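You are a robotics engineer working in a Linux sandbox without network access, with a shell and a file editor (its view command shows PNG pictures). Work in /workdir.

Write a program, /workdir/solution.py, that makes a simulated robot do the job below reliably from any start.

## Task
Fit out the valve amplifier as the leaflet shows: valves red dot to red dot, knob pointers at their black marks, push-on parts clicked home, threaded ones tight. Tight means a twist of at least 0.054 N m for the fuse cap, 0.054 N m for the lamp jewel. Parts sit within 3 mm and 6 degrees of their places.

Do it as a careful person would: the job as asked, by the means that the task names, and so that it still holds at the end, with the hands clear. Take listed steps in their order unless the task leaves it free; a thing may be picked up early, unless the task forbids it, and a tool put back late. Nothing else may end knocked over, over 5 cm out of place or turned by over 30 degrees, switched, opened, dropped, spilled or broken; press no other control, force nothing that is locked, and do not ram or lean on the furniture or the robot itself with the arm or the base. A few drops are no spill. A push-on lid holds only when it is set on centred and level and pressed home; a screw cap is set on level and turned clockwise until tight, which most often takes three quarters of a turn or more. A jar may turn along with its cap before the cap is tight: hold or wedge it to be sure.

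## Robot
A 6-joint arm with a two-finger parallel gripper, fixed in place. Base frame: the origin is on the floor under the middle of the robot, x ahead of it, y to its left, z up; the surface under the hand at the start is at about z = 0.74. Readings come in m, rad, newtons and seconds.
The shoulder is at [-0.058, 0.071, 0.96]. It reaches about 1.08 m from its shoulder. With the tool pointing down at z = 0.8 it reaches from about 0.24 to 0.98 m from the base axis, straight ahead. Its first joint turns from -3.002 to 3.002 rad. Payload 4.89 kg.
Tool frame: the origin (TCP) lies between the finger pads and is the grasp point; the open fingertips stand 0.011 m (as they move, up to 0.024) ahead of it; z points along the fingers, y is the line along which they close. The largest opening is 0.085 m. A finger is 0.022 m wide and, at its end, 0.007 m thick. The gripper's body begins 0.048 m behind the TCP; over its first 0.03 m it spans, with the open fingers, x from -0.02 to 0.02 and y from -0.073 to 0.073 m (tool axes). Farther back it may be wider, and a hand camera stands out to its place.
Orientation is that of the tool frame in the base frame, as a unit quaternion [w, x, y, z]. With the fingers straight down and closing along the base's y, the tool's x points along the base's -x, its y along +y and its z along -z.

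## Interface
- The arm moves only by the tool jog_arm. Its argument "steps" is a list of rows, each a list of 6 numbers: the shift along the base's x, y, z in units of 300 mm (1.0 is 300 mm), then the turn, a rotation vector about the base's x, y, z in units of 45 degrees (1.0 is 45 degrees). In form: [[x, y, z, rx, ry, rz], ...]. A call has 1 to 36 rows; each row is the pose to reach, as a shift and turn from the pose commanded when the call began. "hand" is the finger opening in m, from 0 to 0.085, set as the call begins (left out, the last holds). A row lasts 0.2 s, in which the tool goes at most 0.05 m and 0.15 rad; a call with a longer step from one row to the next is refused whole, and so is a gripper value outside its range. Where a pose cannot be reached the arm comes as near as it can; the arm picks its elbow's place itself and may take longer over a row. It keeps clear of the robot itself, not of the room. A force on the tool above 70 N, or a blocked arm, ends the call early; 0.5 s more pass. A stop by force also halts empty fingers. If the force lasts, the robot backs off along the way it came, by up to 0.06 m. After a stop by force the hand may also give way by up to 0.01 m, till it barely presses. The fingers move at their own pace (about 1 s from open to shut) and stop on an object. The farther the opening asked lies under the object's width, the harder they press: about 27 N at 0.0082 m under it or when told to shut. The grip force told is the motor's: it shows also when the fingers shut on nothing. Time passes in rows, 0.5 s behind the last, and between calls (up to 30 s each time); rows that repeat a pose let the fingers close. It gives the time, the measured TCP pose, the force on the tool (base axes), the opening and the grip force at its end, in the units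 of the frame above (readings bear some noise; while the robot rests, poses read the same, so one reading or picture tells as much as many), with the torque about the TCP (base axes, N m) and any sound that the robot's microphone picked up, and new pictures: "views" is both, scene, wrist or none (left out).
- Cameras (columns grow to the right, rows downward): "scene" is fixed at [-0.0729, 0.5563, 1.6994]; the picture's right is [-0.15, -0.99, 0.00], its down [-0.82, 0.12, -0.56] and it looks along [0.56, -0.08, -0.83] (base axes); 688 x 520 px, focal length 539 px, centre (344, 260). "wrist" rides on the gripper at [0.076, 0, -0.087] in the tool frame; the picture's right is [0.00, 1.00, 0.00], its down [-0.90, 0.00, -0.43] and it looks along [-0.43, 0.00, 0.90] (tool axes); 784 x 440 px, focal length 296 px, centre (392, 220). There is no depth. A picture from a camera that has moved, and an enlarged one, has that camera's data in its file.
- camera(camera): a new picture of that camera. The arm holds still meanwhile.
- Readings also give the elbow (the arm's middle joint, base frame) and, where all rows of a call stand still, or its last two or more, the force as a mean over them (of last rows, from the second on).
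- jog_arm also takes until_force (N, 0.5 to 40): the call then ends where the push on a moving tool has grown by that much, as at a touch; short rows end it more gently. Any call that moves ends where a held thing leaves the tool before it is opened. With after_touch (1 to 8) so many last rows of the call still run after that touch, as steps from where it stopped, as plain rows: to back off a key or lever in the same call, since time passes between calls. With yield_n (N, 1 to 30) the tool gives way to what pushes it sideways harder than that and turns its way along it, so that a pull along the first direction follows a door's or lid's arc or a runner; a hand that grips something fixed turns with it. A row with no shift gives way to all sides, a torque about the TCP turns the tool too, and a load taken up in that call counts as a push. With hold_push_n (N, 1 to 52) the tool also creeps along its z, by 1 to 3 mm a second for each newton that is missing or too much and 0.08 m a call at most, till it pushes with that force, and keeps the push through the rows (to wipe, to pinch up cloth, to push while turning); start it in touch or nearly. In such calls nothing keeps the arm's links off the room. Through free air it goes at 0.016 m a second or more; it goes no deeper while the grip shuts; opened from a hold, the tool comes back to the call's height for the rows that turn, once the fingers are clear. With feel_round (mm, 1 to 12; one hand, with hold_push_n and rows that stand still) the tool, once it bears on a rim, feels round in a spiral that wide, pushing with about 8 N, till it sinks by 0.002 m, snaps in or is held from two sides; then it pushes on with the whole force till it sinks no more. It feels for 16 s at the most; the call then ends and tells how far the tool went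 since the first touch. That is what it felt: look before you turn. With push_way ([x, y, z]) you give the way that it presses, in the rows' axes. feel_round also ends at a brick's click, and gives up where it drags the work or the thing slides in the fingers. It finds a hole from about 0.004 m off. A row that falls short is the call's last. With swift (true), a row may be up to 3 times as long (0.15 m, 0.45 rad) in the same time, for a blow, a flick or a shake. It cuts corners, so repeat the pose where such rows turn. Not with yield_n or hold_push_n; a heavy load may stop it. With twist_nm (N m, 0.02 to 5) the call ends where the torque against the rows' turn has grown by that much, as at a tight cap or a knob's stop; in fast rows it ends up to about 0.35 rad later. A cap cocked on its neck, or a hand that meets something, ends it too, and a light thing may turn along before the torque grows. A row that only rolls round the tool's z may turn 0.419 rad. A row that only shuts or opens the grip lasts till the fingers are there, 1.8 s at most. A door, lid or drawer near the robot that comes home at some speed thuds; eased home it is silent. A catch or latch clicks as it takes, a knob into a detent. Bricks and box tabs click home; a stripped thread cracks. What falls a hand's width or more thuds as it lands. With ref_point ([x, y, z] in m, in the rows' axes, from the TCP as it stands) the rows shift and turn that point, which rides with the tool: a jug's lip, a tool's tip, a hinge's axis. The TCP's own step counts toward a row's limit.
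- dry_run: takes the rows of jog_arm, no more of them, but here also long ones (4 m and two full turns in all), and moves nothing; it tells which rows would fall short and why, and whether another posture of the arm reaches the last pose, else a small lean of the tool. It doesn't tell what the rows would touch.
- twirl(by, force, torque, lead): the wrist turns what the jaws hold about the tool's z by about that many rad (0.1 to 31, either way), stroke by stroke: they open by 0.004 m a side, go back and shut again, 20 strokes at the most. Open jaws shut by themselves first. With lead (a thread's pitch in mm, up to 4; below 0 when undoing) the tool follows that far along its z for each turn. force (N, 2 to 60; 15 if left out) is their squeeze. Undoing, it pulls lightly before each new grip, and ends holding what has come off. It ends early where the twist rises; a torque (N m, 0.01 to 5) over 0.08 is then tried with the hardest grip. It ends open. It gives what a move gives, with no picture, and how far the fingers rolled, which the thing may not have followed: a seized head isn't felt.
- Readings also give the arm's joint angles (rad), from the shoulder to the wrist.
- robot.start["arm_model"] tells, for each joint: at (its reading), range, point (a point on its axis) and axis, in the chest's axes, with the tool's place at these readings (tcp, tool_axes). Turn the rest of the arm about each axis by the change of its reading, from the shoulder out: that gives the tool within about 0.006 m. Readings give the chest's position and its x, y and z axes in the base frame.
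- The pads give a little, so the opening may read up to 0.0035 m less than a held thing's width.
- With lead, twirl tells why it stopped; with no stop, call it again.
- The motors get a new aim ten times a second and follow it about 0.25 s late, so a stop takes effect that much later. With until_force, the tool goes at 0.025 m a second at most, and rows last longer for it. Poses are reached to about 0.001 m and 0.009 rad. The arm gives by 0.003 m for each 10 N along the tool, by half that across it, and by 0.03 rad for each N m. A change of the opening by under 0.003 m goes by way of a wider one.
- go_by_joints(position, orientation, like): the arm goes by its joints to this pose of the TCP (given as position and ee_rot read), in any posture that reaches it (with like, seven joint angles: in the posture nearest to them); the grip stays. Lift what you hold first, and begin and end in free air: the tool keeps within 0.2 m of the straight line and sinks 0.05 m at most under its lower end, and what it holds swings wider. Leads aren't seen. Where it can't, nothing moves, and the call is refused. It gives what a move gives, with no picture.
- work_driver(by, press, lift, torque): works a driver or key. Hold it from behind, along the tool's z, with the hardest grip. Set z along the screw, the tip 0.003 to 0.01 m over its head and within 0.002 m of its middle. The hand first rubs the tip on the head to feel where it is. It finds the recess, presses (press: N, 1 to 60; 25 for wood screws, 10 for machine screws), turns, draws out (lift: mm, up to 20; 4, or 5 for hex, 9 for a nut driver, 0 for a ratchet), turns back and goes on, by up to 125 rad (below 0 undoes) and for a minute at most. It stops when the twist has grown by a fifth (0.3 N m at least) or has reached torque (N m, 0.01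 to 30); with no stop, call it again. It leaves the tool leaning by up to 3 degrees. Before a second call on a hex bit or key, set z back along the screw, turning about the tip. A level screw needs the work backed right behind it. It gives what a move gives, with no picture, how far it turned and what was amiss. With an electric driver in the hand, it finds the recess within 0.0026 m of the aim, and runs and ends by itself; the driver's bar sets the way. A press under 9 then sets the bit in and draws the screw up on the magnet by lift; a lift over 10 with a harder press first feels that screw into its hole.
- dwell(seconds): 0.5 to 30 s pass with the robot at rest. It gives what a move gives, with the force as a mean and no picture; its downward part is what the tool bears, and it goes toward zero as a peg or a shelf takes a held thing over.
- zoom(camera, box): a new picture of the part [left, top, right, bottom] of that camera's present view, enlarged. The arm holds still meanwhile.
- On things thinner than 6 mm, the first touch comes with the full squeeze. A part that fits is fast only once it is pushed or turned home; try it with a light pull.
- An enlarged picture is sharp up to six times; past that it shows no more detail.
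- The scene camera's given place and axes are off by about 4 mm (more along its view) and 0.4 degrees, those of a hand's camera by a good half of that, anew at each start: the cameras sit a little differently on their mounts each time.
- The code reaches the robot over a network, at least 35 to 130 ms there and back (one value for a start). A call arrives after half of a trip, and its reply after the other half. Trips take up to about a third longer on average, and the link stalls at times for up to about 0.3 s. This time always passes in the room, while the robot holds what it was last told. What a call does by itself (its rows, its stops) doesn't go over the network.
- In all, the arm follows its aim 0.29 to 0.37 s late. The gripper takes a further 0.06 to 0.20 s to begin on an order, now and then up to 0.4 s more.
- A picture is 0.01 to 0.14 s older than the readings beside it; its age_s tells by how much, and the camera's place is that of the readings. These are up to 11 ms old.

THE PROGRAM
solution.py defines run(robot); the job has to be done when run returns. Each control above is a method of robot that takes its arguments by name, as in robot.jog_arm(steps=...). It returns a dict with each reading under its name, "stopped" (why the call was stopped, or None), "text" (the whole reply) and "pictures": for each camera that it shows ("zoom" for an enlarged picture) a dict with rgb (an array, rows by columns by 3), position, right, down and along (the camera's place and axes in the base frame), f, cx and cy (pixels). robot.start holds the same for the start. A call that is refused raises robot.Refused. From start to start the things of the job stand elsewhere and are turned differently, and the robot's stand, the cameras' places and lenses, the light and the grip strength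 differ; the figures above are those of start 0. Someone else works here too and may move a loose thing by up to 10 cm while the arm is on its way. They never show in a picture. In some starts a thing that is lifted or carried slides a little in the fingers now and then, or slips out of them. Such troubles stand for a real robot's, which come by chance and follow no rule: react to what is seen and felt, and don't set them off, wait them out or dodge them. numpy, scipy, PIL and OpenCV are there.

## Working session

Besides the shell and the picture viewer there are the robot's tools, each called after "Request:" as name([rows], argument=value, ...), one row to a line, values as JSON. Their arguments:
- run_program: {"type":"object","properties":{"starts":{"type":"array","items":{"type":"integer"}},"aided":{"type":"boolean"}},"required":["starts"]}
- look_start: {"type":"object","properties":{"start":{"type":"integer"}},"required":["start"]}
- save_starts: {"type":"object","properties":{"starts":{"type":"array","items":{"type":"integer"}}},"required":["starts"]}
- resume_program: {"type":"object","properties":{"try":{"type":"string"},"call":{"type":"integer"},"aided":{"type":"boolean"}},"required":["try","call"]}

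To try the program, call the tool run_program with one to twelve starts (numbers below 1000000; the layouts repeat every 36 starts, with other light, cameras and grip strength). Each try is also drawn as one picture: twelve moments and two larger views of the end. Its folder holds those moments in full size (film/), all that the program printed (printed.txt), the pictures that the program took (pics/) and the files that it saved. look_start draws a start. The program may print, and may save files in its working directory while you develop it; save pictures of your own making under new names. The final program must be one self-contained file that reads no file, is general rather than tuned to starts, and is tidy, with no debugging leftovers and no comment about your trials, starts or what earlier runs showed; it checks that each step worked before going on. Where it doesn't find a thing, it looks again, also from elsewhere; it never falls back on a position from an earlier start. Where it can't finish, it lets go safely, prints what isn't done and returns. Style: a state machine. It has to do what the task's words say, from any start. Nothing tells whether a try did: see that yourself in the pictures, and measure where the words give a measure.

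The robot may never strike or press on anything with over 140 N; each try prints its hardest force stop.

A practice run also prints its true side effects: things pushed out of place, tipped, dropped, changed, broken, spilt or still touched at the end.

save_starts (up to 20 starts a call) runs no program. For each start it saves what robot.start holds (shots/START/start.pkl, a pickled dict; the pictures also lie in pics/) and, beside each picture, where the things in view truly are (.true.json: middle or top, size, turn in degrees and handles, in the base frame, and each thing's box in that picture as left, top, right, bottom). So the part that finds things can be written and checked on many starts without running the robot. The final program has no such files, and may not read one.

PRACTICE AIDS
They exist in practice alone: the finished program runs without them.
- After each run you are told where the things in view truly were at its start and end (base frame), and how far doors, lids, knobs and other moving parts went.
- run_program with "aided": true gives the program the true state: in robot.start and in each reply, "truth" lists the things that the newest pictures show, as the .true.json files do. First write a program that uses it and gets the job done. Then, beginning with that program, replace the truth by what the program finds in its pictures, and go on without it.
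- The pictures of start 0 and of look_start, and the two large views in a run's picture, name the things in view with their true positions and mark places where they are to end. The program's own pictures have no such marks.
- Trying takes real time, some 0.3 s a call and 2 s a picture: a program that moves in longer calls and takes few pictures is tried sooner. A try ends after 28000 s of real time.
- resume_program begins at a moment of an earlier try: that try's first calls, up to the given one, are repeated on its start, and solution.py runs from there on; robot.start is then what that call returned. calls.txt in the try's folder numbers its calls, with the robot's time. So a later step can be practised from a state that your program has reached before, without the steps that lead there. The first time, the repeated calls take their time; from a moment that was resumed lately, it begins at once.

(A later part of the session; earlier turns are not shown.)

```bash
cd /workdir && cat dev/src/00_head.py dev/src/10_geometry.py dev/src/20_world.py
```

```text
"""Fits out the valve amplifier in the order of its leaflet.

The hand camera finds the table and the chassis and is calibrated on the chassis' six red dots.  Each part is then
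measured from close by, gripped in a way that suits both where it stands and where it goes, checked in the hand,
felt into its place, and checked again.  Lengths are in metres and angles in radians, in the robot's base frame.
"""
from dataclasses import dataclass, field, replace
from functools import partial

import cv2
import numpy as np
from scipy import ndimage
from scipy.optimize import least_squares
from scipy.spatial.transform import Rotation

MM = 0.001
UP = np.array([0.0, 0.0, 1.0])
TABLE_Z = 0.740
DECK_Z = TABLE_Z + 57.3 * MM
HOLDER_Z = TABLE_Z + 26 * MM


@dataclass(frozen=True)
class Kind:
    """The shape of one sort of part.  Heights count from the part's foot."""
    name: str
    radius: float
    height: float
    width: float  # between the pads when gripped
    grip: tuple  # lowest and highest point of the wall that the pads hold
    rim: float  # height of the foot over the deck where it first meets its socket
    seat: float  # height of the foot over the deck when it is home
    push: float  # force that seats it
    keyed: bool = False
    threaded: bool = False


def kind_in_mm(name, radius, height, width, grip, rim, seat, push, **flags):
    return Kind(name, radius * MM, height * MM, width * MM, (grip[0] * MM, grip[1] * MM), rim * MM, seat * MM,
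                push, **flags)


SMALL = kind_in_mm("small valve", 10.5, 52, 21, (25, 42), 23.6, 2.7, 14, keyed=True)
SHIELD = kind_in_mm("valve shield", 14.5, 58, 29, (28, 56), 54, 4.7, 10)
OUTPUT = kind_in_mm("output valve", 16, 84, 28.4, (44, 70), 14.7, 1.7, 12, keyed=True)
RECTIFIER = kind_in_mm("rectifier valve", 16, 102, 31, (58, 86), 14.7, 1.7, 12, keyed=True)
FUSE = kind_in_mm("glass fuse", 3, 32, 6.3, (24, 32), 21.5, 0.7, 4)
CAP = kind_in_mm("fuse cap", 9, 22, 17.5, (7, 22), 32.7, 17.7, 4, threaded=True)
JEWEL = kind_in_mm("lamp jewel", 10, 17, 19.9, (3, 11), 14, 8, 4, threaded=True)
KNOB = kind_in_mm("pointer knob", 17.5, 15, 12.2, (5, 15), 13.5, 3.7, 8, keyed=True)

# The chassis in its own frame: x along the row of valves, y toward the transformers.
CHASSIS_HALF = np.array([200, 95]) * MM
DOTS = np.array([[x, -30] for x in (-160, -105, -50, 20, 85, 150)]) * MM
VALVE_ROW, CONTROL_ROW = -7.2, -67.1
STEPS = [(kind, np.array([x, y]) * MM) for kind, y, xs in (
    (SMALL, VALVE_ROW, (-160, -105, -50)), (SHIELD, VALVE_ROW, (-160, -105, -50)), (OUTPUT, VALVE_ROW, (20, 85)),
    (RECTIFIER, VALVE_ROW, (150,)), (FUSE, CONTROL_ROW, (75,)), (CAP, CONTROL_ROW, (75,)),
    (JEWEL, CONTROL_ROW, (150,)), (KNOB, CONTROL_ROW, (-132, -77, -22))) for x in xs]
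POSTS = np.array(  # x, y, radius, height of what stands on the bare deck
    [(x, VALVE_ROW, 12.4, 23.6) for x in (-160, -105, -50)] + [(x, VALVE_ROW, 16, 14.7) for x in (20, 85, 150)]
    + [(x, CONTROL_ROW, 3, 13) for x in (-132, -77, -22)]
    + [(75, CONTROL_ROW, 9, 14), (75, CONTROL_ROW, 5.5, 21.5), (150, CONTROL_ROW, 10, 4.5),
       (150, CONTROL_ROW, 7, 14)]) * MM
TRANSFORMERS = np.array([(-115, 66, 25, 27, 73), (25, 66, 40, 27, 73), (141, 66, 49, 27, 73)]) * MM  # x, y, half sizes, height


# ---------------------------------------------------------------------------------------------------------------------
# Geometry.  A hand pose is [x, y, z, yaw, tilt]: the fingers lean by tilt toward the heading yaw and close across it.

CAMERA_PLACE = np.array([0.076, 0, -0.087])
CAMERA_AXES = np.array([[0, 1, 0], [-0.903, 0, -0.430], [-0.430, 0, 0.903]]).T  # right, down, along


def wrap(angle):
    return (angle + np.pi) % (2 * np.pi) - np.pi


def unit(v):
    return v / np.linalg.norm(v, axis=-1, keepdims=True)


def heading(yaw):
    return np.stack([np.cos(yaw), np.sin(yaw), np.zeros_like(yaw)], -1)


def bearing(v):
    return np.arctan2(v[..., 1], v[..., 0])


def spin(yaw):
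    """Rotation about the vertical."""
    return np.array([[np.cos(yaw), -np.sin(yaw), 0], [np.sin(yaw), np.cos(yaw), 0], [0, 0, 1]])


def tool_axes(poses):
    """Rotation matrices of hand poses."""
    ahead, tilt = heading(poses[..., 3]), poses[..., 4:5]
    z = np.sin(tilt) * ahead - np.cos(tilt) * UP
    y = np.cross(UP, ahead)
    return np.stack([np.cross(y, z), y, z], -1)


def raised(poses, height):
    return poses + np.array([0, 0, height, 0, 0])


def shifted(pose, shift):
    return pose + np.r_[shift, 0, 0]


def turned(pose, centre, angles):
    """The pose turned by each angle about the vertical through centre."""
    return np.array([np.r_[centre + spin(a) @ (pose[:3] - centre), pose[3] + a, pose[4]] for a in angles])


def between(a, b, step, turn):
    """Evenly spaced poses from a (left out) to b."""
    n = max(1.0, np.linalg.norm(b[:3] - a[:3]) / step, np.linalg.norm(b[3:] - a[3:]) / turn)
    return np.linspace(a, b, int(np.ceil(n - 1e-6)) + 1)[1:]


@dataclass
class Frame:
    """A level frame."""
    origin: np.ndarray
    yaw: float

    def world(self, xy, z):
        xy = np.asarray(xy, float)
        flat = self.origin[:2] + xy @ spin(self.yaw)[:2, :2].T
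        return np.concatenate([flat, np.broadcast_to(z, xy.shape[:-1])[..., None]], -1)

    def local(self, points):
        return (points[..., :2] - self.origin[:2]) @ spin(self.yaw)[:2, :2]


def level_grid(frame, half, step, z):
    """Points on a level rectangle, rows along the frame's y and columns along its x."""
    x, y = (np.arange(-round(h / step), round(h / step) + 1) * step for h in np.broadcast_to(half, 2))
    return frame.world(np.stack(np.meshgrid(x, y), -1), z)


def fingertip(opening):
    """How far the fingertips stand ahead of the TCP."""
    link = 57.15 * MM
    return 24 * MM - link * (1 - np.sqrt(1 - (opening / 2 / link - 0.09) ** 2))


def hand_spheres(opening):
    """Spheres (x, y, z, radius in the tool frame) that cover the gripper and its camera."""
    h, t = opening / 2 / MM, fingertip(opening) / MM
    knuckle, crank = np.array([h + 25, t - 45.5]), np.array([58, -63 - h / 2])
    side = [(x, h + y, t, 0) for x in (-11, -5.5, 0, 5.5, 11) for y in (0, 7.5)]
    side += [(x, h + 3.75, t - z, 3.9) for x in (-7.3, 0, 7.3) for z in (4, 12, 22, 33)]
    side += [(x, h + 10, t - z, 4.2) for x in (-3.5, 3.5) for z in (11, 20, 29, 38)]
    side += [(x, h + 15, t - 43, 7) for x in (-7, 7)]
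    side += [(x, *(knuckle + k * (crank - knuckle)), 7.5) for x in (-7, 7) for k in (0, 0.25, 0.5, 0.75, 1)]
    side += [(x, h + 7, t - 45, 6.5) for x in (-13, 13)]
    side += [(0, 42, -84, 20), (0, 22, -80, 24), (-41, 12, -96, 15), (-41, 12, -110, 15)]
    middle = [(0, 0, -70, 22), (80, 0, -99.5, 23), (55, 0, -112, 16)] + [(0, 0, z, 41) for z in range(-125, -250, -30)]
    return np.array(side + [(x, -y, z, r) for x, y, z, r in side] + middle) * MM


class Kinematics:
    """Closed-form model of the arm in its elbow-up posture."""
    UPPER, FORE, SIDE, WRIST, HAND = 0.425, 0.392, 0.134, 0.1, 0.242
    REACH, ROLL = 0.813, 2.89

    def __init__(self, start):
        self.shoulder = np.array(start["chest position"]) + start["arm_model"]["point"][0]

    def solve(self, poses, leeway=0):
        """Whether the poses are in reach, the wrist's roll there, and spheres that cover wrist and forearm.

        With a leeway of 1 the limits are those for passing through, which are a little wider than those for working.
        """
        axes = tool_axes(poses)
        x, z = axes[..., 0], axes[..., 2]
        centre = poses[:, :3] - self.HAND * z
        out = centre - self.shoulder
        radius = np.linalg.norm(out[:, :2], axis=1)
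        ahead = heading(bearing(out) - np.arcsin(np.minimum(1, self.SIDE / radius)))
        left = np.cross(UP, ahead)
        back = unit(np.cross(left, z))
        roll = np.arctan2(np.sum(np.cross(back, x) * z, 1), np.sum(back * x, 1))
        knee = centre + self.WRIST * back
        end = knee - self.SIDE * left
        along, height = np.sum((end - self.shoulder) * ahead, 1), end[:, 2] - self.shoulder[2]
        span = np.hypot(along, height)
        bend = np.clip((self.UPPER ** 2 + span ** 2 - self.FORE ** 2) / (2 * self.UPPER * span), -1, 1)
        rise = np.arctan2(height, along) + np.arccos(bend)
        elbow = self.shoulder + self.UPPER * (np.cos(rise)[:, None] * ahead + np.sin(rise)[:, None] * UP)
        ok = ((span < self.REACH + 3 * MM * leeway) & (span > 0.17 - 0.02 * leeway) & (along > 0.06 - 0.02 * leeway)
              & (abs(roll) < self.ROLL + 0.06 * leeway))
        points = [centre - 0.05 * back, centre, knee + 0.05 * back, knee - 0.07 * left, end, end - 0.05 * left]
        points += [end + k * (elbow - end) for k in (0.2, 0.4, 0.6)]
        return ok, roll, np.stack(points, 1)

    def unwound(self, poses):
        """The same poses with their yaw on the side of the wrist's stop where the arm really is."""
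        poses = np.array(poses, float, ndmin=2)
        _, roll, _ = self.solve(poses)
        guess = bearing(poses[:, :3] - self.shoulder) - roll
        poses[:, 3] = guess + wrap(poses[:, 3] - guess)
        return poses


# ---------------------------------------------------------------------------------------------------------------------
# What stands in the room, and how near the arm comes to it.

@dataclass(eq=False)
class Part:
    kind: Kind
    foot: np.ndarray
    axis: np.ndarray = field(default_factory=UP.copy)  # from the foot to the top
    yaw: float = 0.0  # of an upright keyed part; equals the chassis' yaw when it is fitted
    fitted: bool = False

    @property
    def upright(self):
        return self.axis[2] > 0.9

    @property
    def middle(self):
        return self.foot + self.axis * self.kind.height / 2

    def spheres(self):
        """Spheres (x, y, z, radius) that fill the part."""
        ends = min(self.kind.radius, self.kind.height / 2)
        heights = np.linspace(ends, self.kind.height - ends, 4)
        return np.c_[self.foot + heights[:, None] * self.axis, np.full(4, self.kind.radius)]


def corner_gap(a, b):
    """Signed distance to a shape, from the signed distances to two of its bounds at right angles."""
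    return np.hypot(np.maximum(a, 0), np.maximum(b, 0)) + np.minimum(np.maximum(a, b), 0)


def box_gap(frame, half, top, points):
    x, y = (abs(frame.local(points)) - half).T
    return corner_gap(corner_gap(x, y), points[:, 2] - top)


def rod_gap(foot, axis, radius, length, points):
    offset = points - foot
    along = offset @ axis
    side = np.sqrt(np.maximum(np.einsum("ij,ij->i", offset, offset) - along ** 2, 0))
    return corner_gap(side - radius, np.maximum(-along, along - length))


class World:
    """The table's frame has x pointing away from the robot.  Walls are assumed along its three far edges."""
    HOLDER_HALF = np.array([95, 28]) * MM
    EASEL_HALF, EASEL_HEIGHT, EASEL_SLOPE = np.array([0.097, 0.21]), 0.265, np.radians(63)

    def __init__(self, kinematics):
        self.kinematics = kinematics
        self.table = self.table_half = self.chassis = self.easel = None
        self.holders, self.parts = [], []

    def move_chassis(self, chassis):
        """Gives the chassis a new place.  What is fitted goes with it."""
        for part in self.parts:
            if part.fitted:
                part.foot, part.yaw = chassis.world(self.chassis.local(part.foot), part.foot[2]), chassis.yaw
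        self.chassis = chassis

    def under(self, part):
        """The fitted parts that this one goes over."""
        return [other for other in self.parts
                if other.fitted and np.linalg.norm((other.foot - part.foot)[:2]) < 10 * MM]

    def easel_gap(self, points):
        ahead = self.easel.local(points)[:, 0] + self.EASEL_HALF[0]
        slope = (points[:, 2] - TABLE_Z) * np.cos(self.EASEL_SLOPE) - ahead * np.sin(self.EASEL_SLOPE)
        return np.maximum(slope, box_gap(self.easel, self.EASEL_HALF, TABLE_Z + self.EASEL_HEIGHT, points)) - 8 * MM

    def solids(self, skip):
        """Each thing on the table, grown by the doubt about its place: (middle, extent, top, distance function)."""
        def box(frame, half, top):
            return frame.origin, np.hypot(*half), top, partial(box_gap, frame, half, top)

        def rod(foot, axis, radius, length):
            return (foot + axis * length / 2, radius + length / 2 * np.hypot(*axis[:2]),
                    foot[2] + max(0, length * axis[2]) + radius, partial(rod_gap, foot, axis, radius, length))

        if self.easel:
            yield self.easel.origin, 0.25, TABLE_Z + self.EASEL_HEIGHT, self.easel_gap
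        if self.chassis:
            yield box(self.chassis, CHASSIS_HALF + 1 * MM, DECK_Z)
            for x, y, half_x, half_y, height in TRANSFORMERS:
                yield box(Frame(self.chassis.world((x, y), 0), self.chassis.yaw), (half_x, half_y), DECK_Z + height)
            for x, y, radius, height in POSTS:
                yield rod(self.chassis.world((x, y), DECK_Z), UP, radius, height)
        for holder in self.holders:
            yield box(holder, self.HOLDER_HALF + 2 * MM, HOLDER_Z)
        for part in self.parts:
            if part not in skip:
                doubt = 0 if part.fitted else 2 * MM
                yield rod(part.foot, part.axis, part.kind.radius + doubt, part.kind.height + doubt)

    def gap(self, points, radii, skip=(), far=30 * MM):
        """Distance from spheres to the nearest thing on the table or wall, up to far."""
        gap = np.full(len(points), far)
        if self.table:
            u, v = self.table.local(points).T
            gap = np.minimum(gap, np.minimum(self.table_half[0] - u, self.table_half[1] - abs(v)) - radii)
        x, y, z = points.T.copy()
        bottom, span = z - radii - far, radii + far
        for middle, extent, top, distance in self.solids(skip):
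            near = np.flatnonzero((abs(x - middle[0]) < span + extent) & (bottom < top))
            near = near[abs(y[near] - middle[1]) < span[near] + extent]
            if len(near):
                gap[near] = np.minimum(gap[near], distance(points[near]) - radii[near])
        return gap

    def clearance(self, poses, opening, skip=(), load=None, leeway=0):
        """Least distance of arm, hand and load (spheres in the tool frame) at each pose; -1 when out of reach."""
        ok, _, arm = self.kinematics.solve(poses, leeway)
        spheres = hand_spheres(opening) if load is None else np.vstack([hand_spheres(opening), load])
        hand = poses[ok, None, :3] + spheres[:, :3] @ tool_axes(poses[ok]).transpose(0, 2, 1)
        points = np.concatenate([hand, arm[ok]], 1).reshape(-1, 3)
        radii = np.r_[spheres[:, 3], np.full(arm.shape[1], 0.05)]
        every = np.tile(radii, ok.sum())
        over_table = points[:, 2] - every - TABLE_Z
        gap = np.minimum(self.gap(points, every, skip), np.where(over_table > 0.7 * MM, over_table, -0.1))
        result = np.full(len(poses), -1.0)
        result[ok] = gap.reshape(-1, len(radii)).min(1)
        return result

    def path_clearance(self, waypoints, opening, skip=(), load=None):
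        poses = np.vstack([waypoints[0]] + [between(a, b, 12 * MM, 0.1) for a, b in zip(waypoints, waypoints[1:])])
        ok, roll, _ = self.kinematics.solve(poses, 1)
        if not ok[1:].all() or abs(np.diff(roll)).max() > 1:
            return -1.0
        return self.clearance(poses[1:], opening, skip, load, 1).min()
```

```bash
cd /workdir && cat dev/src/30_plan.py dev/src/40_arm.py
```

```text
# ---------------------------------------------------------------------------------------------------------------------
# Planning: grips, viewpoints and routes.

PAD_HALF = 11 * MM
ROOMS = np.array([(10, 0.7), (5, 0.7), (4, -1.5)]) * MM  # how much wider than a part the fingers open; least clearance
STROKE_SLACK = 6 * MM  # how much wider they open between the strokes that turn a thread
TILTS = np.radians([0, 8, -8, 16, -16, 24, -24, 32, -32, 40, -40, 48, -48])
YAWS = np.radians(np.arange(0, 360, 10))


@dataclass
class Grip:
    """A hand pose relative to an upright part: the TCP lies reach ahead of the part's axis and height over its foot."""
    yaw: float
    tilt: float
    reach: float
    height: float
    width: float
    offset: float = 0.0  # of the gripped middle, toward a knob's pointer
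    cost: float = 0.0

    def pose(self, part):
        yaw = part.yaw + self.yaw
        tcp = part.foot + self.reach * heading(yaw) + self.offset * heading(part.yaw + np.pi / 2) + self.height * UP
        return np.r_[tcp, yaw, self.tilt]


@dataclass
class Transfer:
    """One move of a part: the hand's poses where it grips and where it lets go, and the part as it is left."""
    pick: np.ndarray
    place: np.ndarray
    width: float
    result: Part
    cost: float = 0.0

    def ending_at(self, spot, angle):
        """The same transfer, leaving the part turned by angle with its middle over this spot of the table."""
        part = self.result
        shift = np.r_[(spot - part.middle)[:2], TABLE_Z + (0 if part.upright else part.kind.radius) - part.foot[2]]
        foot = part.middle + spin(angle) @ (part.foot - part.middle) + shift
        return replace(self, place=shifted(turned(self.place, part.middle, [angle])[0], shift),
                       result=Part(part.kind, foot, spin(angle) @ part.axis, part.yaw + angle))


def make_grip(kind, yaw, tilt, width=None, offset=0.0, cost=0.0):
    """The grip whose lowest pad corner is at the lower end of the wall, with the part's axis well inside the pads."""
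    width = width or kind.width
    lean, side = abs(tilt), np.copysign(1, tilt)
    level = min(0.6 * (kind.grip[1] - kind.grip[0]), 12 * MM)
    far = 2 * PAD_HALF / np.cos(lean) - level * np.tan(lean)
    corner = (min(far, level / max(np.tan(lean), 1e-6)) - level * np.tan(lean)) / 2
    tip = fingertip(width)
    return Grip(yaw, tilt, side * (PAD_HALF * np.cos(lean) - tip * np.sin(lean) - corner),
                kind.grip[0] + PAD_HALF * np.sin(lean) + tip * np.cos(lean), width, offset, cost + 3 * lean)


def grips_for(kind):
    if kind is not KNOB:
        return [make_grip(kind, yaw, tilt) for tilt in TILTS for yaw in YAWS]
    across = [make_grip(kind, yaw, tilt) for tilt in TILTS for yaw in (0.5 * np.pi, 1.5 * np.pi)]
    return across + [make_grip(kind, yaw, tilt, 30 * MM, 2.4 * MM, 3) for tilt in TILTS for yaw in (0, np.pi)]


def upright_transfers(part):
    """Ways to hold an upright part, each leaving it as it stands."""
    return [Transfer(grip.pose(part), grip.pose(part), grip.width, part, grip.cost) for grip in grips_for(part.kind)]


def lying_transfers(part, stand_up):
    """Ways to hold a part that lies.  To stand it up, the hand leans toward its top and makes a quarter turn."""
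    kind, tip = part.kind, fingertip(part.kind.width)
    standing, transfers = Part(kind, part.foot, yaw=bearing(part.axis)), []
    for tilt in np.radians([45, 55, 35, 62, 28] if stand_up else [0, 20, -20]):
        lift = max(1.2 * MM, kind.radius - 13 * MM) + PAD_HALF * abs(np.sin(tilt)) + tip * np.cos(tilt) - kind.radius
        for along in (0.2, 0.4, 0.6):
            height = kind.grip[0] + along * (kind.grip[1] - kind.grip[0]) + tip * np.sin(tilt)
            for side in (-1, 1):
                pick = np.r_[part.foot + height * part.axis + lift * UP, bearing(-side * part.axis), side * tilt]
                if stand_up:
                    place = Grip(0, side * (tilt - np.pi / 2), side * lift, height, kind.width).pose(standing)
                    cost = 3 * abs(tilt - np.pi / 4) + abs(along - 0.4)
                    transfers.append(Transfer(pick, place, kind.width, standing, cost))
                else:
                    transfers.append(Transfer(pick, pick, kind.width, part, 3 * abs(tilt) + along))
    return transfers


def rise_for(part):
    """How far the hand must rise before it may move sideways, with this part or after leaving it."""
    kind = part.kind
    if not part.upright:
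        return 50 * MM
    return max(kind.height - kind.grip[0], kind.rim - kind.seat if part.fitted else HOLDER_Z - part.foot[2]) + 25 * MM


class Planner:
    def __init__(self, world):
        self.world, self.kinematics = world, world.kinematics
        self.slack, self.margin = ROOMS[0]

    def column_costs(self, poses, widths, rise, skip):
        """Cost of going straight down to each pose from rise above it, with the fingers shut or a little open."""
        poses, widths, clearance = np.array(poses), np.broadcast_to(widths, len(poses)), np.ones(len(poses))
        for width in set(widths):
            for height, slack in [(0, 0), (rise, self.slack)] + [(h, self.slack) for h in np.arange(0, rise, 0.017)]:
                ok = (clearance > self.margin) & (widths == width)
                clearance[ok] = np.minimum(
                    clearance[ok], self.world.clearance(raised(poses[ok], height), width + slack, skip))
        return np.where(clearance > self.margin, 4 * MM / (np.maximum(clearance - self.margin, 0) + 1.7 * MM), np.inf)

    def pick_costs(self, part, transfers, skip):
        costs = self.column_costs([t.pick for t in transfers], [t.width for t in transfers], rise_for(part), skip)
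        return costs + [transfer.cost for transfer in transfers]

    def next_transfer(self, part, fitted):
        """The transfer that fits a part, else one that brings it nearer to that; None if there is no room for any."""
        def can_be_fitted(moved):
            return self.direct(moved, fitted, (part,))

        def can_be_stood_up(moved):
            return self.pick_costs(moved, lying_transfers(moved, True), (part,)).min() < 3

        for self.slack, self.margin in ROOMS:
            if part.upright:
                transfer = can_be_fitted(part) or self.staging(part, upright_transfers(part), can_be_fitted)
            else:
                transfer = (self.staging(part, lying_transfers(part, True))
                            or self.staging(part, lying_transfers(part, False), can_be_stood_up))
            if transfer:
                return transfer
        return None

    def direct(self, part, fitted, skip):
        """The best transfer of an upright part straight to its seat, or None."""
        here, there = upright_transfers(part), upright_transfers(fitted)
        pick, skip = self.pick_costs(part, here, skip), (*skip, *self.world.under(fitted))
        place = self.pick_costs(fitted, there, skip)
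        if part.kind.threaded:
            place += 6 / (0.2 + self.turning_room(there, skip))
        if part.kind.keyed:
            first = second = np.argmin(pick + place)
        else:
            by_tilt = pick.reshape(len(TILTS), -1), place.reshape(len(TILTS), -1)
            row = np.argmin(by_tilt[0].min(1) + by_tilt[1].min(1))
            first, second = (row * len(YAWS) + np.argmin(costs[row]) for costs in by_tilt)
        if not np.isfinite(pick[first] + place[second]):
            return None
        return replace(there[second], pick=here[first].pick)

    def turning_room(self, transfers, skip):
        """For each tilt and yaw, the angle (up to a quarter turn each way) through which the hand can turn there."""
        poses = np.array([transfer.place for transfer in transfers])
        free = self.world.clearance(poses, transfers[0].width + STROKE_SLACK, skip).reshape(len(TILTS), -1) > 1.5 * MM
        steps = sum(np.cumprod([np.roll(free, sign * k, 1) for k in range(10)], 0).sum(0) for sign in (-1, 1))
        return np.maximum(steps - 2, 0).ravel() * YAWS[1]

    def turning_window(self, pose, centre, opening, skip):
        """How far the hand can turn about the vertical through centre: (clockwise, counterclockwise)."""
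        limits = []
        for sign in (-1, 1):
            clear = self.world.clearance(turned(pose, centre, sign * 0.03 * np.arange(1, 80)), opening, skip) > 1.5 * MM
            limits.append(0.03 * np.sum(np.cumprod(clear)))
        return limits

    def free_spots(self, part):
        """Roomy places on the table within easy reach, the best first."""
        world = self.world
        spots = level_grid(world.table, world.table_half - 0.08, 0.02, TABLE_Z).reshape(-1, 3)
        radius = np.linalg.norm((spots - self.kinematics.shoulder)[:, :2], axis=1)
        room = world.gap(spots + 5 * MM * UP, np.zeros(len(spots)), (part,), far=0.09)
        score = room - 0.5 * np.maximum(0, abs(radius - 0.58) - 0.14)
        score -= 0.02 * np.linalg.norm(spots - part.middle, axis=1)
        order, chosen = np.argsort(-score), []
        for spot in spots[order[room[order] > part.kind.radius + 15 * MM]]:
            if len(chosen) < 6 and all(np.linalg.norm(spot - other) > 0.05 for other in chosen):
                chosen.append(spot)
        return chosen

    def staging(self, part, transfers, useful=lambda moved: True):
        """The best of these transfers, made to end at a free spot where the part is left in a useful way; or None."""
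        costs = self.pick_costs(part, transfers, (part,))
        for index in np.argsort(costs)[:min(4, np.isfinite(costs).sum())]:
            transfer = self.set_aside(part, transfers[index], useful)
            if transfer:
                return transfer
        return None

    def set_aside(self, part, transfer, useful=lambda moved: True):
        for spot in self.free_spots(part):
            options = [transfer.ending_at(spot, angle) for angle in YAWS[::2]]
            poses = np.array([option.place for option in options])
            costs = self.column_costs(poses, transfer.width, rise_for(options[0].result), (part,))
            costs += 0.2 * abs(self.kinematics.solve(poses)[1])
            for index in np.argsort(costs)[:np.isfinite(costs).sum()]:
                moved = options[index].result
                spheres = moved.spheres()
                if self.world.gap(spheres[:, :3], spheres[:, 3], (part,)).min() > 10 * MM and useful(moved):
                    return options[index]
        return None

    def route(self, start, goal, opening, skip=(), load=None):
        """Waypoints from start to goal that keep clear of everything, as low and short as may be; else None."""
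        start, goal = self.kinematics.unwound([start, goal])
        ends = self.world.clearance(np.array([start, goal]), opening, skip, load, leeway=1)
        wanted = min(20 * MM, 0.8 * ends[ends > -1].min(initial=1))
        best, best_clearance = None, min(0, wanted) - 1 * MM
        for waypoints in self.routes(start, goal):
            clearance = self.world.path_clearance([start, *waypoints, goal], opening, skip, load)
            if clearance >= wanted:
                return [*waypoints, goal]
            if clearance > best_clearance:
                best, best_clearance = [*waypoints, goal], clearance
        return best

    def routes(self, start, goal):
        """Lists of waypoints to try: straight, over the top, by way of a roomy hub, and lastly by scattered poses."""
        def at(pose, z, xy=None):
            return np.r_[pose[:2] if xy is None else xy, z, pose[3:]]

        yield []
        heights = max(start[2], goal[2]) + np.array([0, 0.03, 0.06, 0.1, 0.15, 0.22])
        for z in heights:
            yield [at(start, z), at(goal, z)]
        shoulder, middle = self.kinematics.shoulder, (start + goal) / 2
        hubs = [shoulder + radius * heading(bearing(point - shoulder)) for radius in (0.55, 0.42, 0.7)
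                for point in (middle[:3], goal[:3], start[:3], self.world.table.origin)]
        for z in np.r_[heights[1:5], 1.1, 1.2]:
            for hub in hubs:
                for turn in ([middle], [start, goal]):
                    for rise in (1, 0.4, 0):
                        yield [at(start, start[2] + rise * max(0, z - start[2])),
                               *(at(pose, z, hub[:2]) for pose in turn),
                               at(goal, goal[2] + rise * max(0, z - goal[2]))]
        scatter = np.random.default_rng(0)
        for _ in range(400):
            hub = at(middle * (1, 1, 1, 1, 0), scatter.uniform(1, 1.2), hubs[scatter.integers(len(hubs))][:2])
            out, back = (end + (hub - end) * scatter.uniform(0, 1, 5) * scatter.uniform() for end in (start, goal))
            yield [out, hub, back]

    def viewpoint(self, target, distance, direction, yaw, opening, yaw_weight):
        """A clear pose whose camera sees target from about this distance and direction, with about this yaw."""
        home = unit((self.kinematics.shoulder - target) * [1, 1, 0])
        ways = unit(direction + np.outer([0, 0.2, 0.45, 0.8], home))
        grid = np.meshgrid(YAWS, np.radians([-36, -24, -12, 0, 12, 24, 36]), [1, 1.25, 1.6, 2.1], range(len(ways)))
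        yaws, tilts, scales, way = (values.ravel() for values in grid)
        poses = np.c_[target + ways[way] * (distance * scales)[:, None], yaws, tilts]
        axes = tool_axes(poses)
        poses[:, :3] -= axes @ CAMERA_PLACE
        ray = np.einsum("nij,ni->nj", axes @ CAMERA_AXES, -ways[way])
        across, down = np.arctan2(ray[:, 0], ray[:, 2]), np.arctan2(ray[:, 1], ray[:, 2])
        cost = (abs(down + 0.27) + 0.5 * abs(across) + 0.5 * abs(tilts) + 1.2 * (scales - 1) + 0.8 * way
                + yaw_weight * abs(wrap(yaws - yaw)) + np.maximum(abs(self.kinematics.solve(poses)[1]) - 2.6, 0))
        order = [i for i in np.argsort(cost) if abs(across[i]) < 0.6 and -0.5 < down[i] < -0.02]
        for batch in np.array_split(order, len(order) // 60 + 1):
            clear = self.world.clearance(poses[batch], opening) > 18 * MM
            if clear.any():
                return poses[batch][np.argmax(clear)]
        return None


# ---------------------------------------------------------------------------------------------------------------------
# Moving the arm.

class Trouble(Exception):
    """A step did not go as planned."""


class Arm:
    """Rows count from the pose last commanded, so that pose is tracked here as the aim."""

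    def __init__(self, robot, kinematics):
        self.robot, self.kinematics, self.sounds = robot, kinematics, ""
        self.read(robot.start)
        self.opening = self.width
        self.aim, self.aim_axes = self.pose, self.axes

    def read(self, reply):
        w, x, y, z = reply["ee_rot"]
        self.position, self.axes = np.array(reply["position"]), Rotation.from_quat([x, y, z, w]).as_matrix()
        yaw = bearing(self.axes[:, 1]) - np.pi / 2
        tilt = np.arctan2(self.axes[:, 2] @ heading(yaw), -self.axes[2, 2])
        self.pose = self.kinematics.unwound(np.r_[self.position, yaw, tilt])[0]
        self.force = np.array(reply.get("mean force") or reply["force"])
        self.torque, self.width = np.array(reply["ft_torque"]), reply["grip_width"]
        self.stopped, self.text = reply.get("stopped"), reply["text"]
        self.sounds += "".join(line for line in self.text.splitlines() if line.startswith("heard"))

    def jog(self, poses, hold=0, hand=None, **options):
        """One call through these poses, standing still for hold more rows.  Tells whether it ran to its end."""
        poses = np.vstack([poses, np.repeat([poses[-1]], hold, 0)])
        turns = Rotation.from_matrix(tool_axes(poses) @ self.aim_axes.T).as_rotvec()
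        rows = np.c_[(poses[:, :3] - self.aim[:3]) / 0.3, turns / (np.pi / 4)].round(6)
        if hand is not None:
            self.opening = options["hand"] = float(np.clip(hand, 0, 0.085))
        self.read(self.robot.jog_arm(steps=rows.tolist(), views="none", **options))
        if "on the row's line" in self.text:
            path = np.linspace(self.aim, poses[-1], 200)
            self.aim = path[np.argmin(np.linalg.norm(path[:, :3] - self.position, axis=1))]
            self.aim_axes = tool_axes(self.aim)
            return False
        self.aim, self.aim_axes = poses[-1], tool_axes(poses[-1])
        if self.stopped or np.linalg.norm(self.position - self.aim[:3]) > 6 * MM:
            self.aim, self.aim_axes = self.pose, self.axes
            return False
        return True

    def near_aim(self, pose):
        """The same pose, with its yaw counted on from the aim's."""
        return np.r_[pose[:3], self.aim[3] + wrap(pose[3] - self.aim[3]), pose[4]]

    def line(self, goal, step=0.02, turn=0.1, **options):
        """A short straight move."""
        goal = self.near_aim(goal)
        step = max(step, np.linalg.norm(goal[:3] - self.aim[:3]) / 30)
        return self.jog(between(self.aim, goal, step, turn), **options)

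    def follow(self, waypoints, hand=None):
        """A move through free air that pauses at each corner."""
        self.aim = self.kinematics.unwound(self.aim)[0]
        rows, last = [], self.aim
        for waypoint in waypoints:
            if np.linalg.norm(waypoint - last) > 1e-4 or not rows:
                rows += [*between(last, waypoint, 0.04, 0.13), waypoint]
            last = waypoint
        while rows:
            count = sum(np.cumprod([np.linalg.norm(row[3:] - self.aim[3:]) < 2.7 for row in rows[:36]]))
            if not self.jog(np.array(rows[:count]), hand=hand):
                return False
            rows, hand = rows[count:], None
        return True

    def set_hand(self, opening):
        return self.jog(self.aim[None], hand=opening)

    def feel_round(self, push):
        """Feels in a small spiral for the way down and pushes on.  Tells whether the held part is then in a hole."""
        self.jog(self.aim[None], hold=2, hold_push_n=push, feel_round=3, push_way=[0, 0, -1])
        self.aim, self.aim_axes = self.pose, self.axes
        return "held from two sides" in self.text
```

```bash
cd /workdir && cat dev/src/50_view.py dev/src/55_find.py
```

```text
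# ---------------------------------------------------------------------------------------------------------------------
# Pictures.

class View:
    """A picture and its camera.  lens is the shared correction of that camera: shift, turn and focal length."""
    FREE_ROWS = 240  # the fingers show below this row of the hand camera

    def __init__(self, picture, lens, rows=None):
        self.rgb, self.lens = np.ascontiguousarray(picture["rgb"][:rows, :, :3]), lens
        u, _, vt = np.linalg.svd(np.array([picture["right"], picture["down"], picture["along"]]).T)
        self.stated = np.array(picture["position"]), u @ vt, picture["f"]
        self.centre = np.array([picture["cx"], picture["cy"]])

    def camera(self):
        position, axes, f = self.stated
        turn = Rotation.from_rotvec(self.lens[3:6]).as_matrix()
        return position + axes @ self.lens[:3], axes @ turn, f * (1 + self.lens[6])

    @property
    def position(self):
        return self.camera()[0]

    def pixels(self, points):
        position, axes, f = self.camera()
        q = (points - position) @ axes
        return self.centre + f * q[..., :2] / np.maximum(q[..., 2:], 1e-3)

    def shows(self, points):
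        at = self.pixels(points)
        return np.all((at > 0) & (at < self.rgb.shape[1::-1]), -1)

    def rays(self, pixels):
        _, axes, f = self.camera()
        flat = (np.asarray(pixels) - self.centre) / f
        return unit(np.concatenate([flat, np.ones_like(flat[..., :1])], -1) @ axes.T)

    def on_level(self, pixels, z):
        rays, position = self.rays(pixels), self.position
        return position + rays * (z - position[2]) / rays[..., 2:]

    def sample(self, points, image=None):
        """The image (the picture, if none is given) at these points; nan where they are out of sight."""
        image = np.float32(self.rgb if image is None else image)
        at = np.float32(np.clip(self.pixels(points) - 0.5, -9, 9999))
        values = cv2.remap(image, at.reshape(-1, at.shape[-2], 2), None, cv2.INTER_LINEAR,
                           borderMode=cv2.BORDER_CONSTANT, borderValue=(np.nan,) * 4)
        return values.reshape(at.shape[:-1] + image.shape[2:])

    def colours(self, blur=0.8):
        """Brightness, and the logarithms of red over green and of green over blue."""
        smooth = cv2.GaussianBlur(np.float32(self.rgb), (0, 0), blur)
        red, green, blue = np.log(smooth + 3).transpose(2, 0, 1)
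        return smooth.mean(2), red - green, green - blue

    def table_mask(self):
        _, warm, yellow = self.colours(1.0)
        return np.float32((warm > 0.33) & (warm - yellow > 0.25))


def blobs(mask):
    """The connected patches of a mask."""
    count, labels = cv2.connectedComponents(np.uint8(mask))
    return [labels == i for i in range(1, count)]


def table_points(views, base):
    """Points of the room's table level where the pictures show the table's colour."""
    points = level_grid(Frame(base, 0), 1.5, 4 * MM, TABLE_Z)
    mask = np.any([view.sample(points, view.table_mask()) > 0.5 for view in views], 0)
    mask = cv2.morphologyEx(np.uint8(mask), cv2.MORPH_OPEN, np.ones((5, 5)))
    _, labels, stats, _ = cv2.connectedComponentsWithStats(mask)
    return points[(mask > 0) & (stats[labels, cv2.CC_STAT_AREA] > 300)]


def find_table(views, base):
    """The table's frame and half sizes, or None."""
    points = table_points(views, base)
    if len(points) < 8000:
        return None
    centre, sizes, angle = cv2.minAreaRect(np.float32(points[:, :2]))
    yaw = np.radians(angle) + (np.pi / 2 if sizes[0] > sizes[1] else 0)
    yaw += np.pi * (heading(yaw)[:2] @ (centre - base[:2]) < 0)
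    return Frame(np.r_[centre, TABLE_Z], wrap(yaw)), np.sort(sizes) / 2


def find_easel(views, table, half):
    """The frame of the easel whose sloping sheet best explains where paper hides the table."""
    masks = []
    for view in views:
        light, warm, yellow = view.colours(1.0)
        rows, columns = np.indices(light.shape) + 0.5
        behind = table.local(view.on_level(np.stack([columns, rows], -1), TABLE_Z))
        cloth = view.table_mask()
        paper = ((abs(warm - 0.05) < 0.13) & (warm + yellow > -0.02) & (light > np.median(light[cloth > 0]))
                 & np.all(abs(behind) < half - 0.02, -1))
        masks.append(cv2.GaussianBlur(np.float32(paper) - 2 * cloth, (0, 0), 1.5))
    run = World.EASEL_HEIGHT / np.tan(World.EASEL_SLOPE)

    def scores(places, count):
        up, side = (g.ravel() for g in np.meshgrid((np.arange(count) + 0.5) / count, np.linspace(-1, 1, 2 * count)))
        ahead, yaw = heading(places[:, None, 2]), places[:, None, 2]
        points = (table.world(places[:, None, :2], TABLE_Z) + up[:, None] * World.EASEL_HEIGHT * UP
                  + (run * up - World.EASEL_HALF[0])[:, None] * ahead
                  + side[:, None] * World.EASEL_HALF[1] * heading(yaw + np.pi / 2))
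        return sum(np.nansum(view.sample(points, mask), 1) for view, mask in zip(views, masks))

    def around(middle, spans, counts):
        axes = [m + np.linspace(-span, span, count) for m, span, count in zip(middle, spans, counts)]
        return np.stack(np.meshgrid(*axes), -1).reshape(-1, 3)

    places = around((half[0] - 0.16, 0, table.yaw), (0.1, half[1] - 0.15, 0.3), (11, 41, 7))
    for count, shrink in ((8, 1), (20, 0.4), (40, 0.15), (60, 0)):
        best = places[np.argmax(scores(places, count))]
        places = around(best, shrink * np.array([0.02, 0.02, 0.1]), (7, 7, 7))
    return Frame(table.world(best[:2], TABLE_Z), best[2])


def find_deck(views, table, half):
    """The middle of the largest patch of the deck's blue."""
    points = level_grid(table, half, 4 * MM, DECK_Z)
    blue = [view.sample(points, np.float32(sum(view.colours()[1:]) < -0.04)) > 0.5 for view in views]
    density = cv2.GaussianBlur(np.float32(np.any(blue, 0)), (0, 0), 22, borderType=cv2.BORDER_CONSTANT)
    return points[density > 0.8 * density.max()].mean(0) if density.max() > 0.1 else None


def find_chassis(view, middle):
    """The chassis' frame from the row of red dots on its blue deck, or None."""
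    points = level_grid(Frame(middle, 0), 0.28, 1 * MM, DECK_Z)
    _, warm, _ = view.colours(0.6)
    warm = np.nan_to_num(view.sample(points, warm))
    around = cv2.medianBlur(np.uint8(np.clip(warm * 100 + 100, 0, 255)), 17) / 100 - 1
    count, labels, stats, _ = cv2.connectedComponentsWithStats(np.uint8((warm > around + 0.45) & (around < 0.05)))
    spots = np.array([points[labels == i].mean(0) for i in range(1, count) if 15 < stats[i, cv2.CC_STAT_AREA] < 110])
    best, best_score = None, 3.5
    for a in spots:
        for b in spots:
            for i, j in zip(*np.triu_indices(len(DOTS), 3)):
                if abs(np.linalg.norm(b - a) / (DOTS[j, 0] - DOTS[i, 0]) - 1) < 0.03:
                    frame = Frame((a + b) / 2, bearing(b - a))
                    frame.origin = frame.world(-(DOTS[i] + DOTS[j]) / 2, DECK_Z)
                    misses = np.linalg.norm(frame.world(DOTS, DECK_Z)[:, None] - spots, axis=2).min(1)
                    score = np.sum(np.exp(-(misses / (4 * MM)) ** 2))
                    if score > best_score:
                        best, best_score = frame, score
    return best


def dot_sightings(view, chassis, search):
    """(view, index, pixel) for each red dot of the chassis that shows whole within search of its place."""
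    sightings, step = [], 0.2 * MM
    for index, place in enumerate(chassis.world(DOTS, DECK_Z)):
        points = level_grid(Frame(place, 0), search + 5 * MM, step, DECK_Z)
        red, green, blue = np.nan_to_num(view.sample(points)).transpose(2, 0, 1)
        for blob in blobs(red > 1.5 * green + 5):
            if not 25 < blob.sum() * (step / MM) ** 2 < 55:
                continue
            near = ndimage.binary_dilation(blob, iterations=5)
            ring = ndimage.binary_dilation(near, iterations=3) & ~near
            shade = green + blue - red
            outside, inside = np.median(shade[ring]), np.median(shade[blob])
            if np.mean(blue[ring] > 0.9 * red[ring]) < 0.9 or green[ring].min() < 1:
                continue
            weight = np.clip((outside - shade[near]) / (outside - inside) / 0.6 - 1 / 3, 0, 1)
            spread = np.linalg.eigvalsh(np.cov(points[near][:, :2].T, aweights=weight))
            if spread[1] < 1.12 * spread[0]:
                sightings.append((view, index, view.pixels(np.average(points[near], 0, weight))))
    return sightings


def fit_chassis(sightings, chassis, lens=None):
    """The chassis' frame and the typical miss.  If lens is given, the camera's correction is fitted too, in place."""
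    doubt = np.array([4 * MM] * 3 + [0.006] * 3 + [0.005])

    def misses(x):
        prior = x[3:] / doubt * 0.1 if lens is not None else []
        if lens is not None:
            lens[:] = x[3:]
        places = Frame(x[:2], x[2]).world(DOTS, DECK_Z)
        return np.r_[np.ravel([(view.on_level(pixel, DECK_Z) - places[index])[:2] / MM
                               for view, index, pixel in sightings]), prior]

    start = np.r_[chassis.origin[:2], chassis.yaw, [] if lens is None else lens]
    rough = least_squares(misses, start, x_scale=MM, loss="soft_l1", f_scale=2)
    x = least_squares(misses, rough.x, x_scale=MM, loss="cauchy", f_scale=0.2).x
    return Frame(np.r_[x[:2], DECK_Z], x[2]), np.percentile(abs(misses(x)), 80) * MM


# ---------------------------------------------------------------------------------------------------------------------
# Finding the loose things: each guess of a thing's place is scored by the colours that its surface would cover.

UNSEEN, GROUND, TAN, BROWN, RED, WHITE, GREY, BLACK = range(8)
GLASS, CHROME, DARK, BARE = (WHITE, GREY), (WHITE, GREY, BLACK, RED), (GREY, BLACK), ()
PROFILES = {  # colours, and the (radius, height) in mm of the line that sweeps out that piece of surface
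    SMALL: [(GLASS, [(10.5, 7), (10.5, 44)]), (CHROME, [(10, 44), (8.5, 48.5), (5, 51), (0, 52)])],
    OUTPUT: [((BLACK, GROUND), [(16, 13), (16, 37)]), (GLASS, [(14.2, 38), (14.2, 72)]),
             (CHROME, [(13.7, 72), (12, 78), (7, 82.4), (0, 84)])],
    RECTIFIER: [((BROWN, GROUND), [(16, 13), (16, 38)]), (GLASS, [(15.6, 38), (15.6, 90)]),
                (CHROME, [(15, 90), (13, 96), (8, 100.3), (0, 102)])],
    SHIELD: [(GLASS, [(14.3, 58), (12, 58)]), ((WHITE,), [(12, 58), (6, 58)]), (DARK, [(6, 58), (0, 58)]),
             (BARE, [(22, 58), (18, 58)])],
    FUSE: [(GLASS, [(3, 26), (3, 32), (0, 32)]), (BARE, [(9, 22.5), (7, 22.5)])],
    CAP: [((GREY,), [(8, 22), (0, 22)]), (BARE, [(15, 22), (12, 22)])],
    JEWEL: [(GLASS, [(9.6, 11), (8, 11)]), ((RED, GROUND), [(7.5, 12), (4, 16), (0, 17)]),
            (BARE, [(15, 11), (12, 11)])],
    KNOB: [((TAN,), [(11, 3), (6, 5), (6, 15), (0, 15)])]}
VALVES = SMALL, OUTPUT, RECTIFIER
SUNK = {SMALL: 13 * MM, OUTPUT: 20 * MM, RECTIFIER: 20 * MM, FUSE: 22 * MM}  # how deep a part stands in a holder


def colour_names(view):
    light, warm, yellow = view.colours(0.7)
    cloth = view.table_mask() > 0
    shade = light / np.median(light[cloth] if cloth.sum() > 500 else light / 2)
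    return np.uint8(np.select(
        [shade < 0.42, (warm > 0.72) & (shade > 0.9), (warm > 0.33) & (yellow < 0.45 * warm),
         (warm > 0.36) & (yellow < warm), yellow > 0.18 + 0.2 * np.maximum(warm, 0), warm > 0.25, shade > 1.5],
        [BLACK, RED, GROUND, BROWN, TAN, GROUND, WHITE], GREY))


def votes(colours):
    """What each colour says for a surface that should show one of these.  Mirrored ground says nothing."""
    table = np.full(8, -0.3)
    table[[GROUND, TAN]] = -1
    if colours is BARE:
        table = np.where(np.isin(range(8), (GROUND, TAN, BLACK)), 0.0, -1.0)
    table[list(colours)], table[UNSEEN] = 1, 0
    table[GROUND] = min(table[GROUND], 0)
    return table


@dataclass
class Skin:
    """Samples of a thing's surface in its own frame: points, normals as long as their areas in mm², and votes."""
    points: np.ndarray
    normals: np.ndarray
    votes: np.ndarray

    @classmethod
    def of_part(cls, kind, sunk=0.0):
        samples = []
        for colours, line in PROFILES[kind]:
            for a, b in zip(np.array(line[:-1], float), np.array(line[1:], float)):
                rings = int(np.ceil(np.linalg.norm(b - a) / min(5, kind.radius / 3 / MM)))
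                dr, dz = (b - a) / rings
                for ring in range(rings):
                    radius, z = a + (b - a) * (ring + 0.5) / rings
                    for out in heading(np.pi / 6 * (np.arange(12) + ring / 2)) if z * MM > sunk else ():
                        samples.append(((radius * out + z * UP) * MM, (dz * out - dr * UP) * radius * np.pi / 6,
                                        votes(colours)))
        return cls(*map(np.array, zip(*samples)))

    @classmethod
    def of_holder(cls):
        half = np.r_[World.HOLDER_HALF, (HOLDER_Z - TABLE_Z) / 2] / MM
        samples, ticks = [], [np.linspace(-h, h, 2 * n + 1)[1::2] for h, n in zip(half, (47, 14, 5))]
        for axis, sign in ((0, 1), (0, -1), (1, 1), (1, -1), (2, 1)):
            face = np.stack(np.meshgrid(*ticks[:axis], [sign * half[axis]], *ticks[axis + 1:]), -1).reshape(-1, 3)
            normal = np.eye(3)[axis] * sign * 4 * np.prod(half) / half[axis] / len(face)
            samples += [((point + half[2] * UP) * MM, normal, votes((TAN,))) for point in face]
        return cls(*map(np.array, zip(*samples)))


def stance(yaws, lying):
    """Rotation matrices of things that stand with these yaws, or lie with their tops toward these headings."""
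    ahead = heading(yaws)
    left, up = np.cross(UP, ahead), np.broadcast_to(UP, ahead.shape)
    return np.stack([left, up, ahead] if lying else [ahead, left, up], -1)


class Evidence:
    """The colour names of several views, with all that is already accounted for struck out."""

    def __init__(self, views, world):
        self.views, self.world = views, world
        self.names = [colour_names(view) for view in views]
        signs = np.array([(-1, -1), (1, -1), (1, 1), (-1, 1)])
        for view, names in zip(views, self.names):
            pixels = np.stack(np.indices(names.shape)[::-1], -1) + 0.5
            beyond = np.any(abs(world.table.local(view.on_level(pixels, TABLE_Z))) > world.table_half - 4 * MM, -1)
            names[beyond & (names != GROUND) | (view.rays(pixels)[..., 2] > -0.3)] = UNSEEN
        self.strike([world.chassis.world(signs * (CHASSIS_HALF + 2 * MM), z) for z in (TABLE_Z, DECK_Z)])
        for x, y, half_x, half_y, height in TRANSFORMERS:
            self.strike([world.chassis.world((x, y) + signs * (half_x, half_y), z) for z in (DECK_Z, DECK_Z + height)])
        half = World.EASEL_HALF + 12 * MM
        self.strike([world.easel.world(signs * half, TABLE_Z),
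                     world.easel.world(signs * half * (0.3, 1) + (0.6 * half[0], 0), TABLE_Z + World.EASEL_HEIGHT)])

    def strike(self, corners, was=range(8), becomes=UNSEEN):
        for view, names in zip(self.views, self.names):
            outline = np.int32(np.clip(view.pixels(np.vstack(corners)), -9000, 9000))
            inside = cv2.fillConvexPoly(np.zeros_like(names), cv2.convexHull(outline), 1) > 0
            names[inside & np.isin(names, was)] = becomes

    def strike_part(self, part):
        side = unit(np.cross(part.axis, [1, 1, 1]))
        angles = np.arange(16)[:, None] * np.pi / 8
        ring = (part.kind.radius + 2 * MM) * (np.cos(angles) * side + np.sin(angles) * np.cross(part.axis, side))
        self.strike([part.foot + ring, part.foot + ring + part.axis * part.kind.height], range(TAN, 8))

    def look_up(self, index, points, image):
        columns, rows = np.moveaxis(np.int32(np.clip(self.views[index].pixels(points), -1, 9000) + 1) - 1, -1, 0)
        inside = (columns >= 0) & (columns < image.shape[1]) & (rows >= 0) & (rows < image.shape[0])
        return np.where(inside, image[rows * inside, columns * inside], UNSEEN)

    def filled(self, points):
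        """Whether something shows near these points in the views that see them."""
        shown = empty = np.zeros(len(points), int)
        for index, names in enumerate(self.names):
            near = cv2.dilate(np.uint8((names > GROUND) & (names < BLACK)), np.ones((9, 9))) * TAN
            found = self.look_up(index, points, np.where(near, near, np.minimum(names, GROUND)))
            shown, empty = shown + (found == TAN), empty + (found == GROUND)
        return shown > 2 * empty

    def scores(self, skin, feet, axes):
        """The votes for each guess, summed by area over all views, and the area that was there to vote."""
        total, area = np.zeros((2, len(feet)))
        for index, view in enumerate(self.views):
            at = view.pixels(feet)
            near = np.flatnonzero(np.all((at > -150) & (at < np.add(view.rgb.shape[1::-1], 150)), 1))
            names = self.look_up(index, feet[near, None] + skin.points @ axes[near].transpose(0, 2, 1), self.names[index])
            toward = np.einsum("nij,ni->nj", axes[near], unit(view.position - feet[near] - skin.points.mean(0)[2] * UP))
            weights = np.maximum(toward @ skin.normals.T, 0) * (names != UNSEEN)
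            total[near] += np.sum(weights * skin.votes[np.arange(len(skin.votes)), names], 1)
            area[near] += weights @ (skin.votes[:, GROUND] < 0)
        return total, area

    def polish(self, skin, foot, yaw, lying, turning):
        """The best guess near the given one: its score, area, foot and yaw."""
        moves = np.stack(np.meshgrid([0, -1, 1], [0, -1, 1], [0, -1, 1] if turning else [0]), -1).reshape(-1, 3)
        pivot = skin.points.mean(0)[2] if lying else 0
        step = 4
        for _ in range(30):
            yaws = yaw + moves[:, 2] * step * 0.015
            feet = foot + moves * (step * MM, step * MM, 0) + pivot * (heading(yaw) - heading(yaws))
            total, area = self.scores(skin, feet, stance(yaws, lying))
            best = np.argmax(total)
            foot, yaw, step = feet[best], yaws[best], step if best else step / 2
            if step < 0.5:
                break
        return total[best], area[best], foot, yaw

    def holders(self):
        """The frames of the wooden holders.  Their wood then counts as ground."""
        points = level_grid(self.world.table, self.world.table_half, 2 * MM, HOLDER_Z)
        names = np.array([self.look_up(index, points, names) for index, names in enumerate(self.names)])
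        wood = np.uint8(np.sum(names == TAN, 0) > np.sum(names == GROUND, 0))
        wood = cv2.morphologyEx(wood, cv2.MORPH_CLOSE, np.ones((3, 3)))
        spots = points[::4, ::4][cv2.blur(np.float32(wood), (25, 25))[::4, ::4] > 0.35]
        skin, holders = Skin.of_holder(), []
        sparse = Skin(skin.points[::23], skin.normals[::23], skin.votes[::23])
        feet, yaws = np.repeat(spots * (1, 1, 0) + TABLE_Z * UP, 18, 0), np.tile(YAWS[:18], len(spots))
        while len(feet) and len(holders) < 4:
            best = np.argmax(self.scores(sparse, feet, stance(yaws, False))[0])
            total, area, foot, yaw = self.polish(skin, feet[best], yaws[best], False, True)
            if total < max(2500, 0.35 * area):
                break
            holders.append(Frame(foot, yaw))
            corners = np.array([(-1, -1), (1, -1), (1, 1), (-1, 1)]) * (World.HOLDER_HALF + 4 * MM)
            self.strike([holders[-1].world(corners, z) for z in (TABLE_Z, HOLDER_Z)], (TAN,), GROUND)
        return holders

    def guesses(self, kind, spots):
        """(skin, feet, yaws, lying) for each way in which a part of this kind may rest at these spots of the table."""
        clear = np.ones(len(spots), bool)
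        for holder in self.world.holders:
            clear &= np.any(abs(holder.local(spots)) > World.HOLDER_HALF, 1)
            if kind in SUNK:
                line = level_grid(holder, (85 * MM, 2 * MM), 1 * MM, HOLDER_Z - SUNK[kind]).reshape(-1, 3)
                line = line[self.filled(line + (kind.height - 2 * MM) * UP)]
                yield Skin.of_part(kind, SUNK[kind]), line, np.zeros(len(line)), False
        spots, skin = spots[clear], Skin.of_part(kind)
        feet = spots[self.filled(spots + (kind.height - 2 * MM) * UP)]
        yield skin, feet, np.zeros(len(feet)), False
        if kind in VALVES:
            middles = spots[::2] + kind.radius * UP
            middles = middles[self.filled(middles + kind.radius * UP) & self.filled(middles)]
            yaws = np.tile(YAWS[::2], len(middles))
            feet = np.repeat(middles, len(YAWS[::2]), 0) - 0.6 * kind.height * heading(yaws)
            likely = self.filled(feet + 0.4 * kind.height * heading(yaws)) & self.filled(feet + 0.8 * kind.height * heading(yaws))
            yield skin, feet[likely], yaws[likely], True

    def gone(self, part):
        """Whether the views show bare ground where this part should be."""
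        sunk = HOLDER_Z - part.foot[2] if part.upright and part.foot[2] > TABLE_Z + 2 * MM else 0
        axes = stance(bearing(part.axis[None]), not part.upright)
        total, area = self.scores(Skin.of_part(part.kind, sunk), part.foot[None], axes)
        L('   hover', total, area)
        return total[0] < -0.35 * area[0]

    def parts(self, wanted):
        """Loose parts of the wanted kinds (listed once for each that is missing), the most evident first."""
        pool, wanted, found = [], list(wanted), []
        spots = level_grid(self.world.table, self.world.table_half, 3 * MM, TABLE_Z).reshape(-1, 3)
        for part in self.world.parts:
            if part.fitted:
                self.strike_part(part)
        for kind in dict.fromkeys(wanted):
            for skin, feet, yaws, lying in self.guesses(kind, spots):
                total, area = self.scores(skin, feet, stance(yaws, lying))
                while len(total) and total.max() > 0:
                    best = np.argmax(total)
                    if total[best] > 0.15 * area[best]:
                        pool.append((kind, skin, lying, *self.polish(skin, feet[best], yaws[best], lying, lying)[2:]))
                    total[np.linalg.norm(feet - feet[best], axis=1) < kind.radius + 0.2 * kind.height * lying + 3 * MM] = 0
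        while pool:
            total, area = np.array([self.scores(skin, foot[None], stance(np.array([yaw]), lying))
                                    for _, skin, lying, foot, yaw in pool])[..., 0].T
            least = np.array([0.4 * np.pi * (min(kind.radius, 11 * MM) / MM) ** 2 for kind, *_ in pool])
            good = (total > 0.4 * area) & (total > least)
            if not good.any():
                break
            kind, _, lying, foot, yaw = pool[np.argmax(total * good)]
            found.append(Part(kind, foot, heading(yaw) if lying else UP))
            L('   found', kind.name, foot, lying, total[np.argmax(total * good)], area[np.argmax(total * good)])
            self.strike_part(found[-1])
            wanted.remove(kind)
            pool = [guess for guess, ok in zip(pool, good) if ok and guess[0] in wanted]
        return found
```

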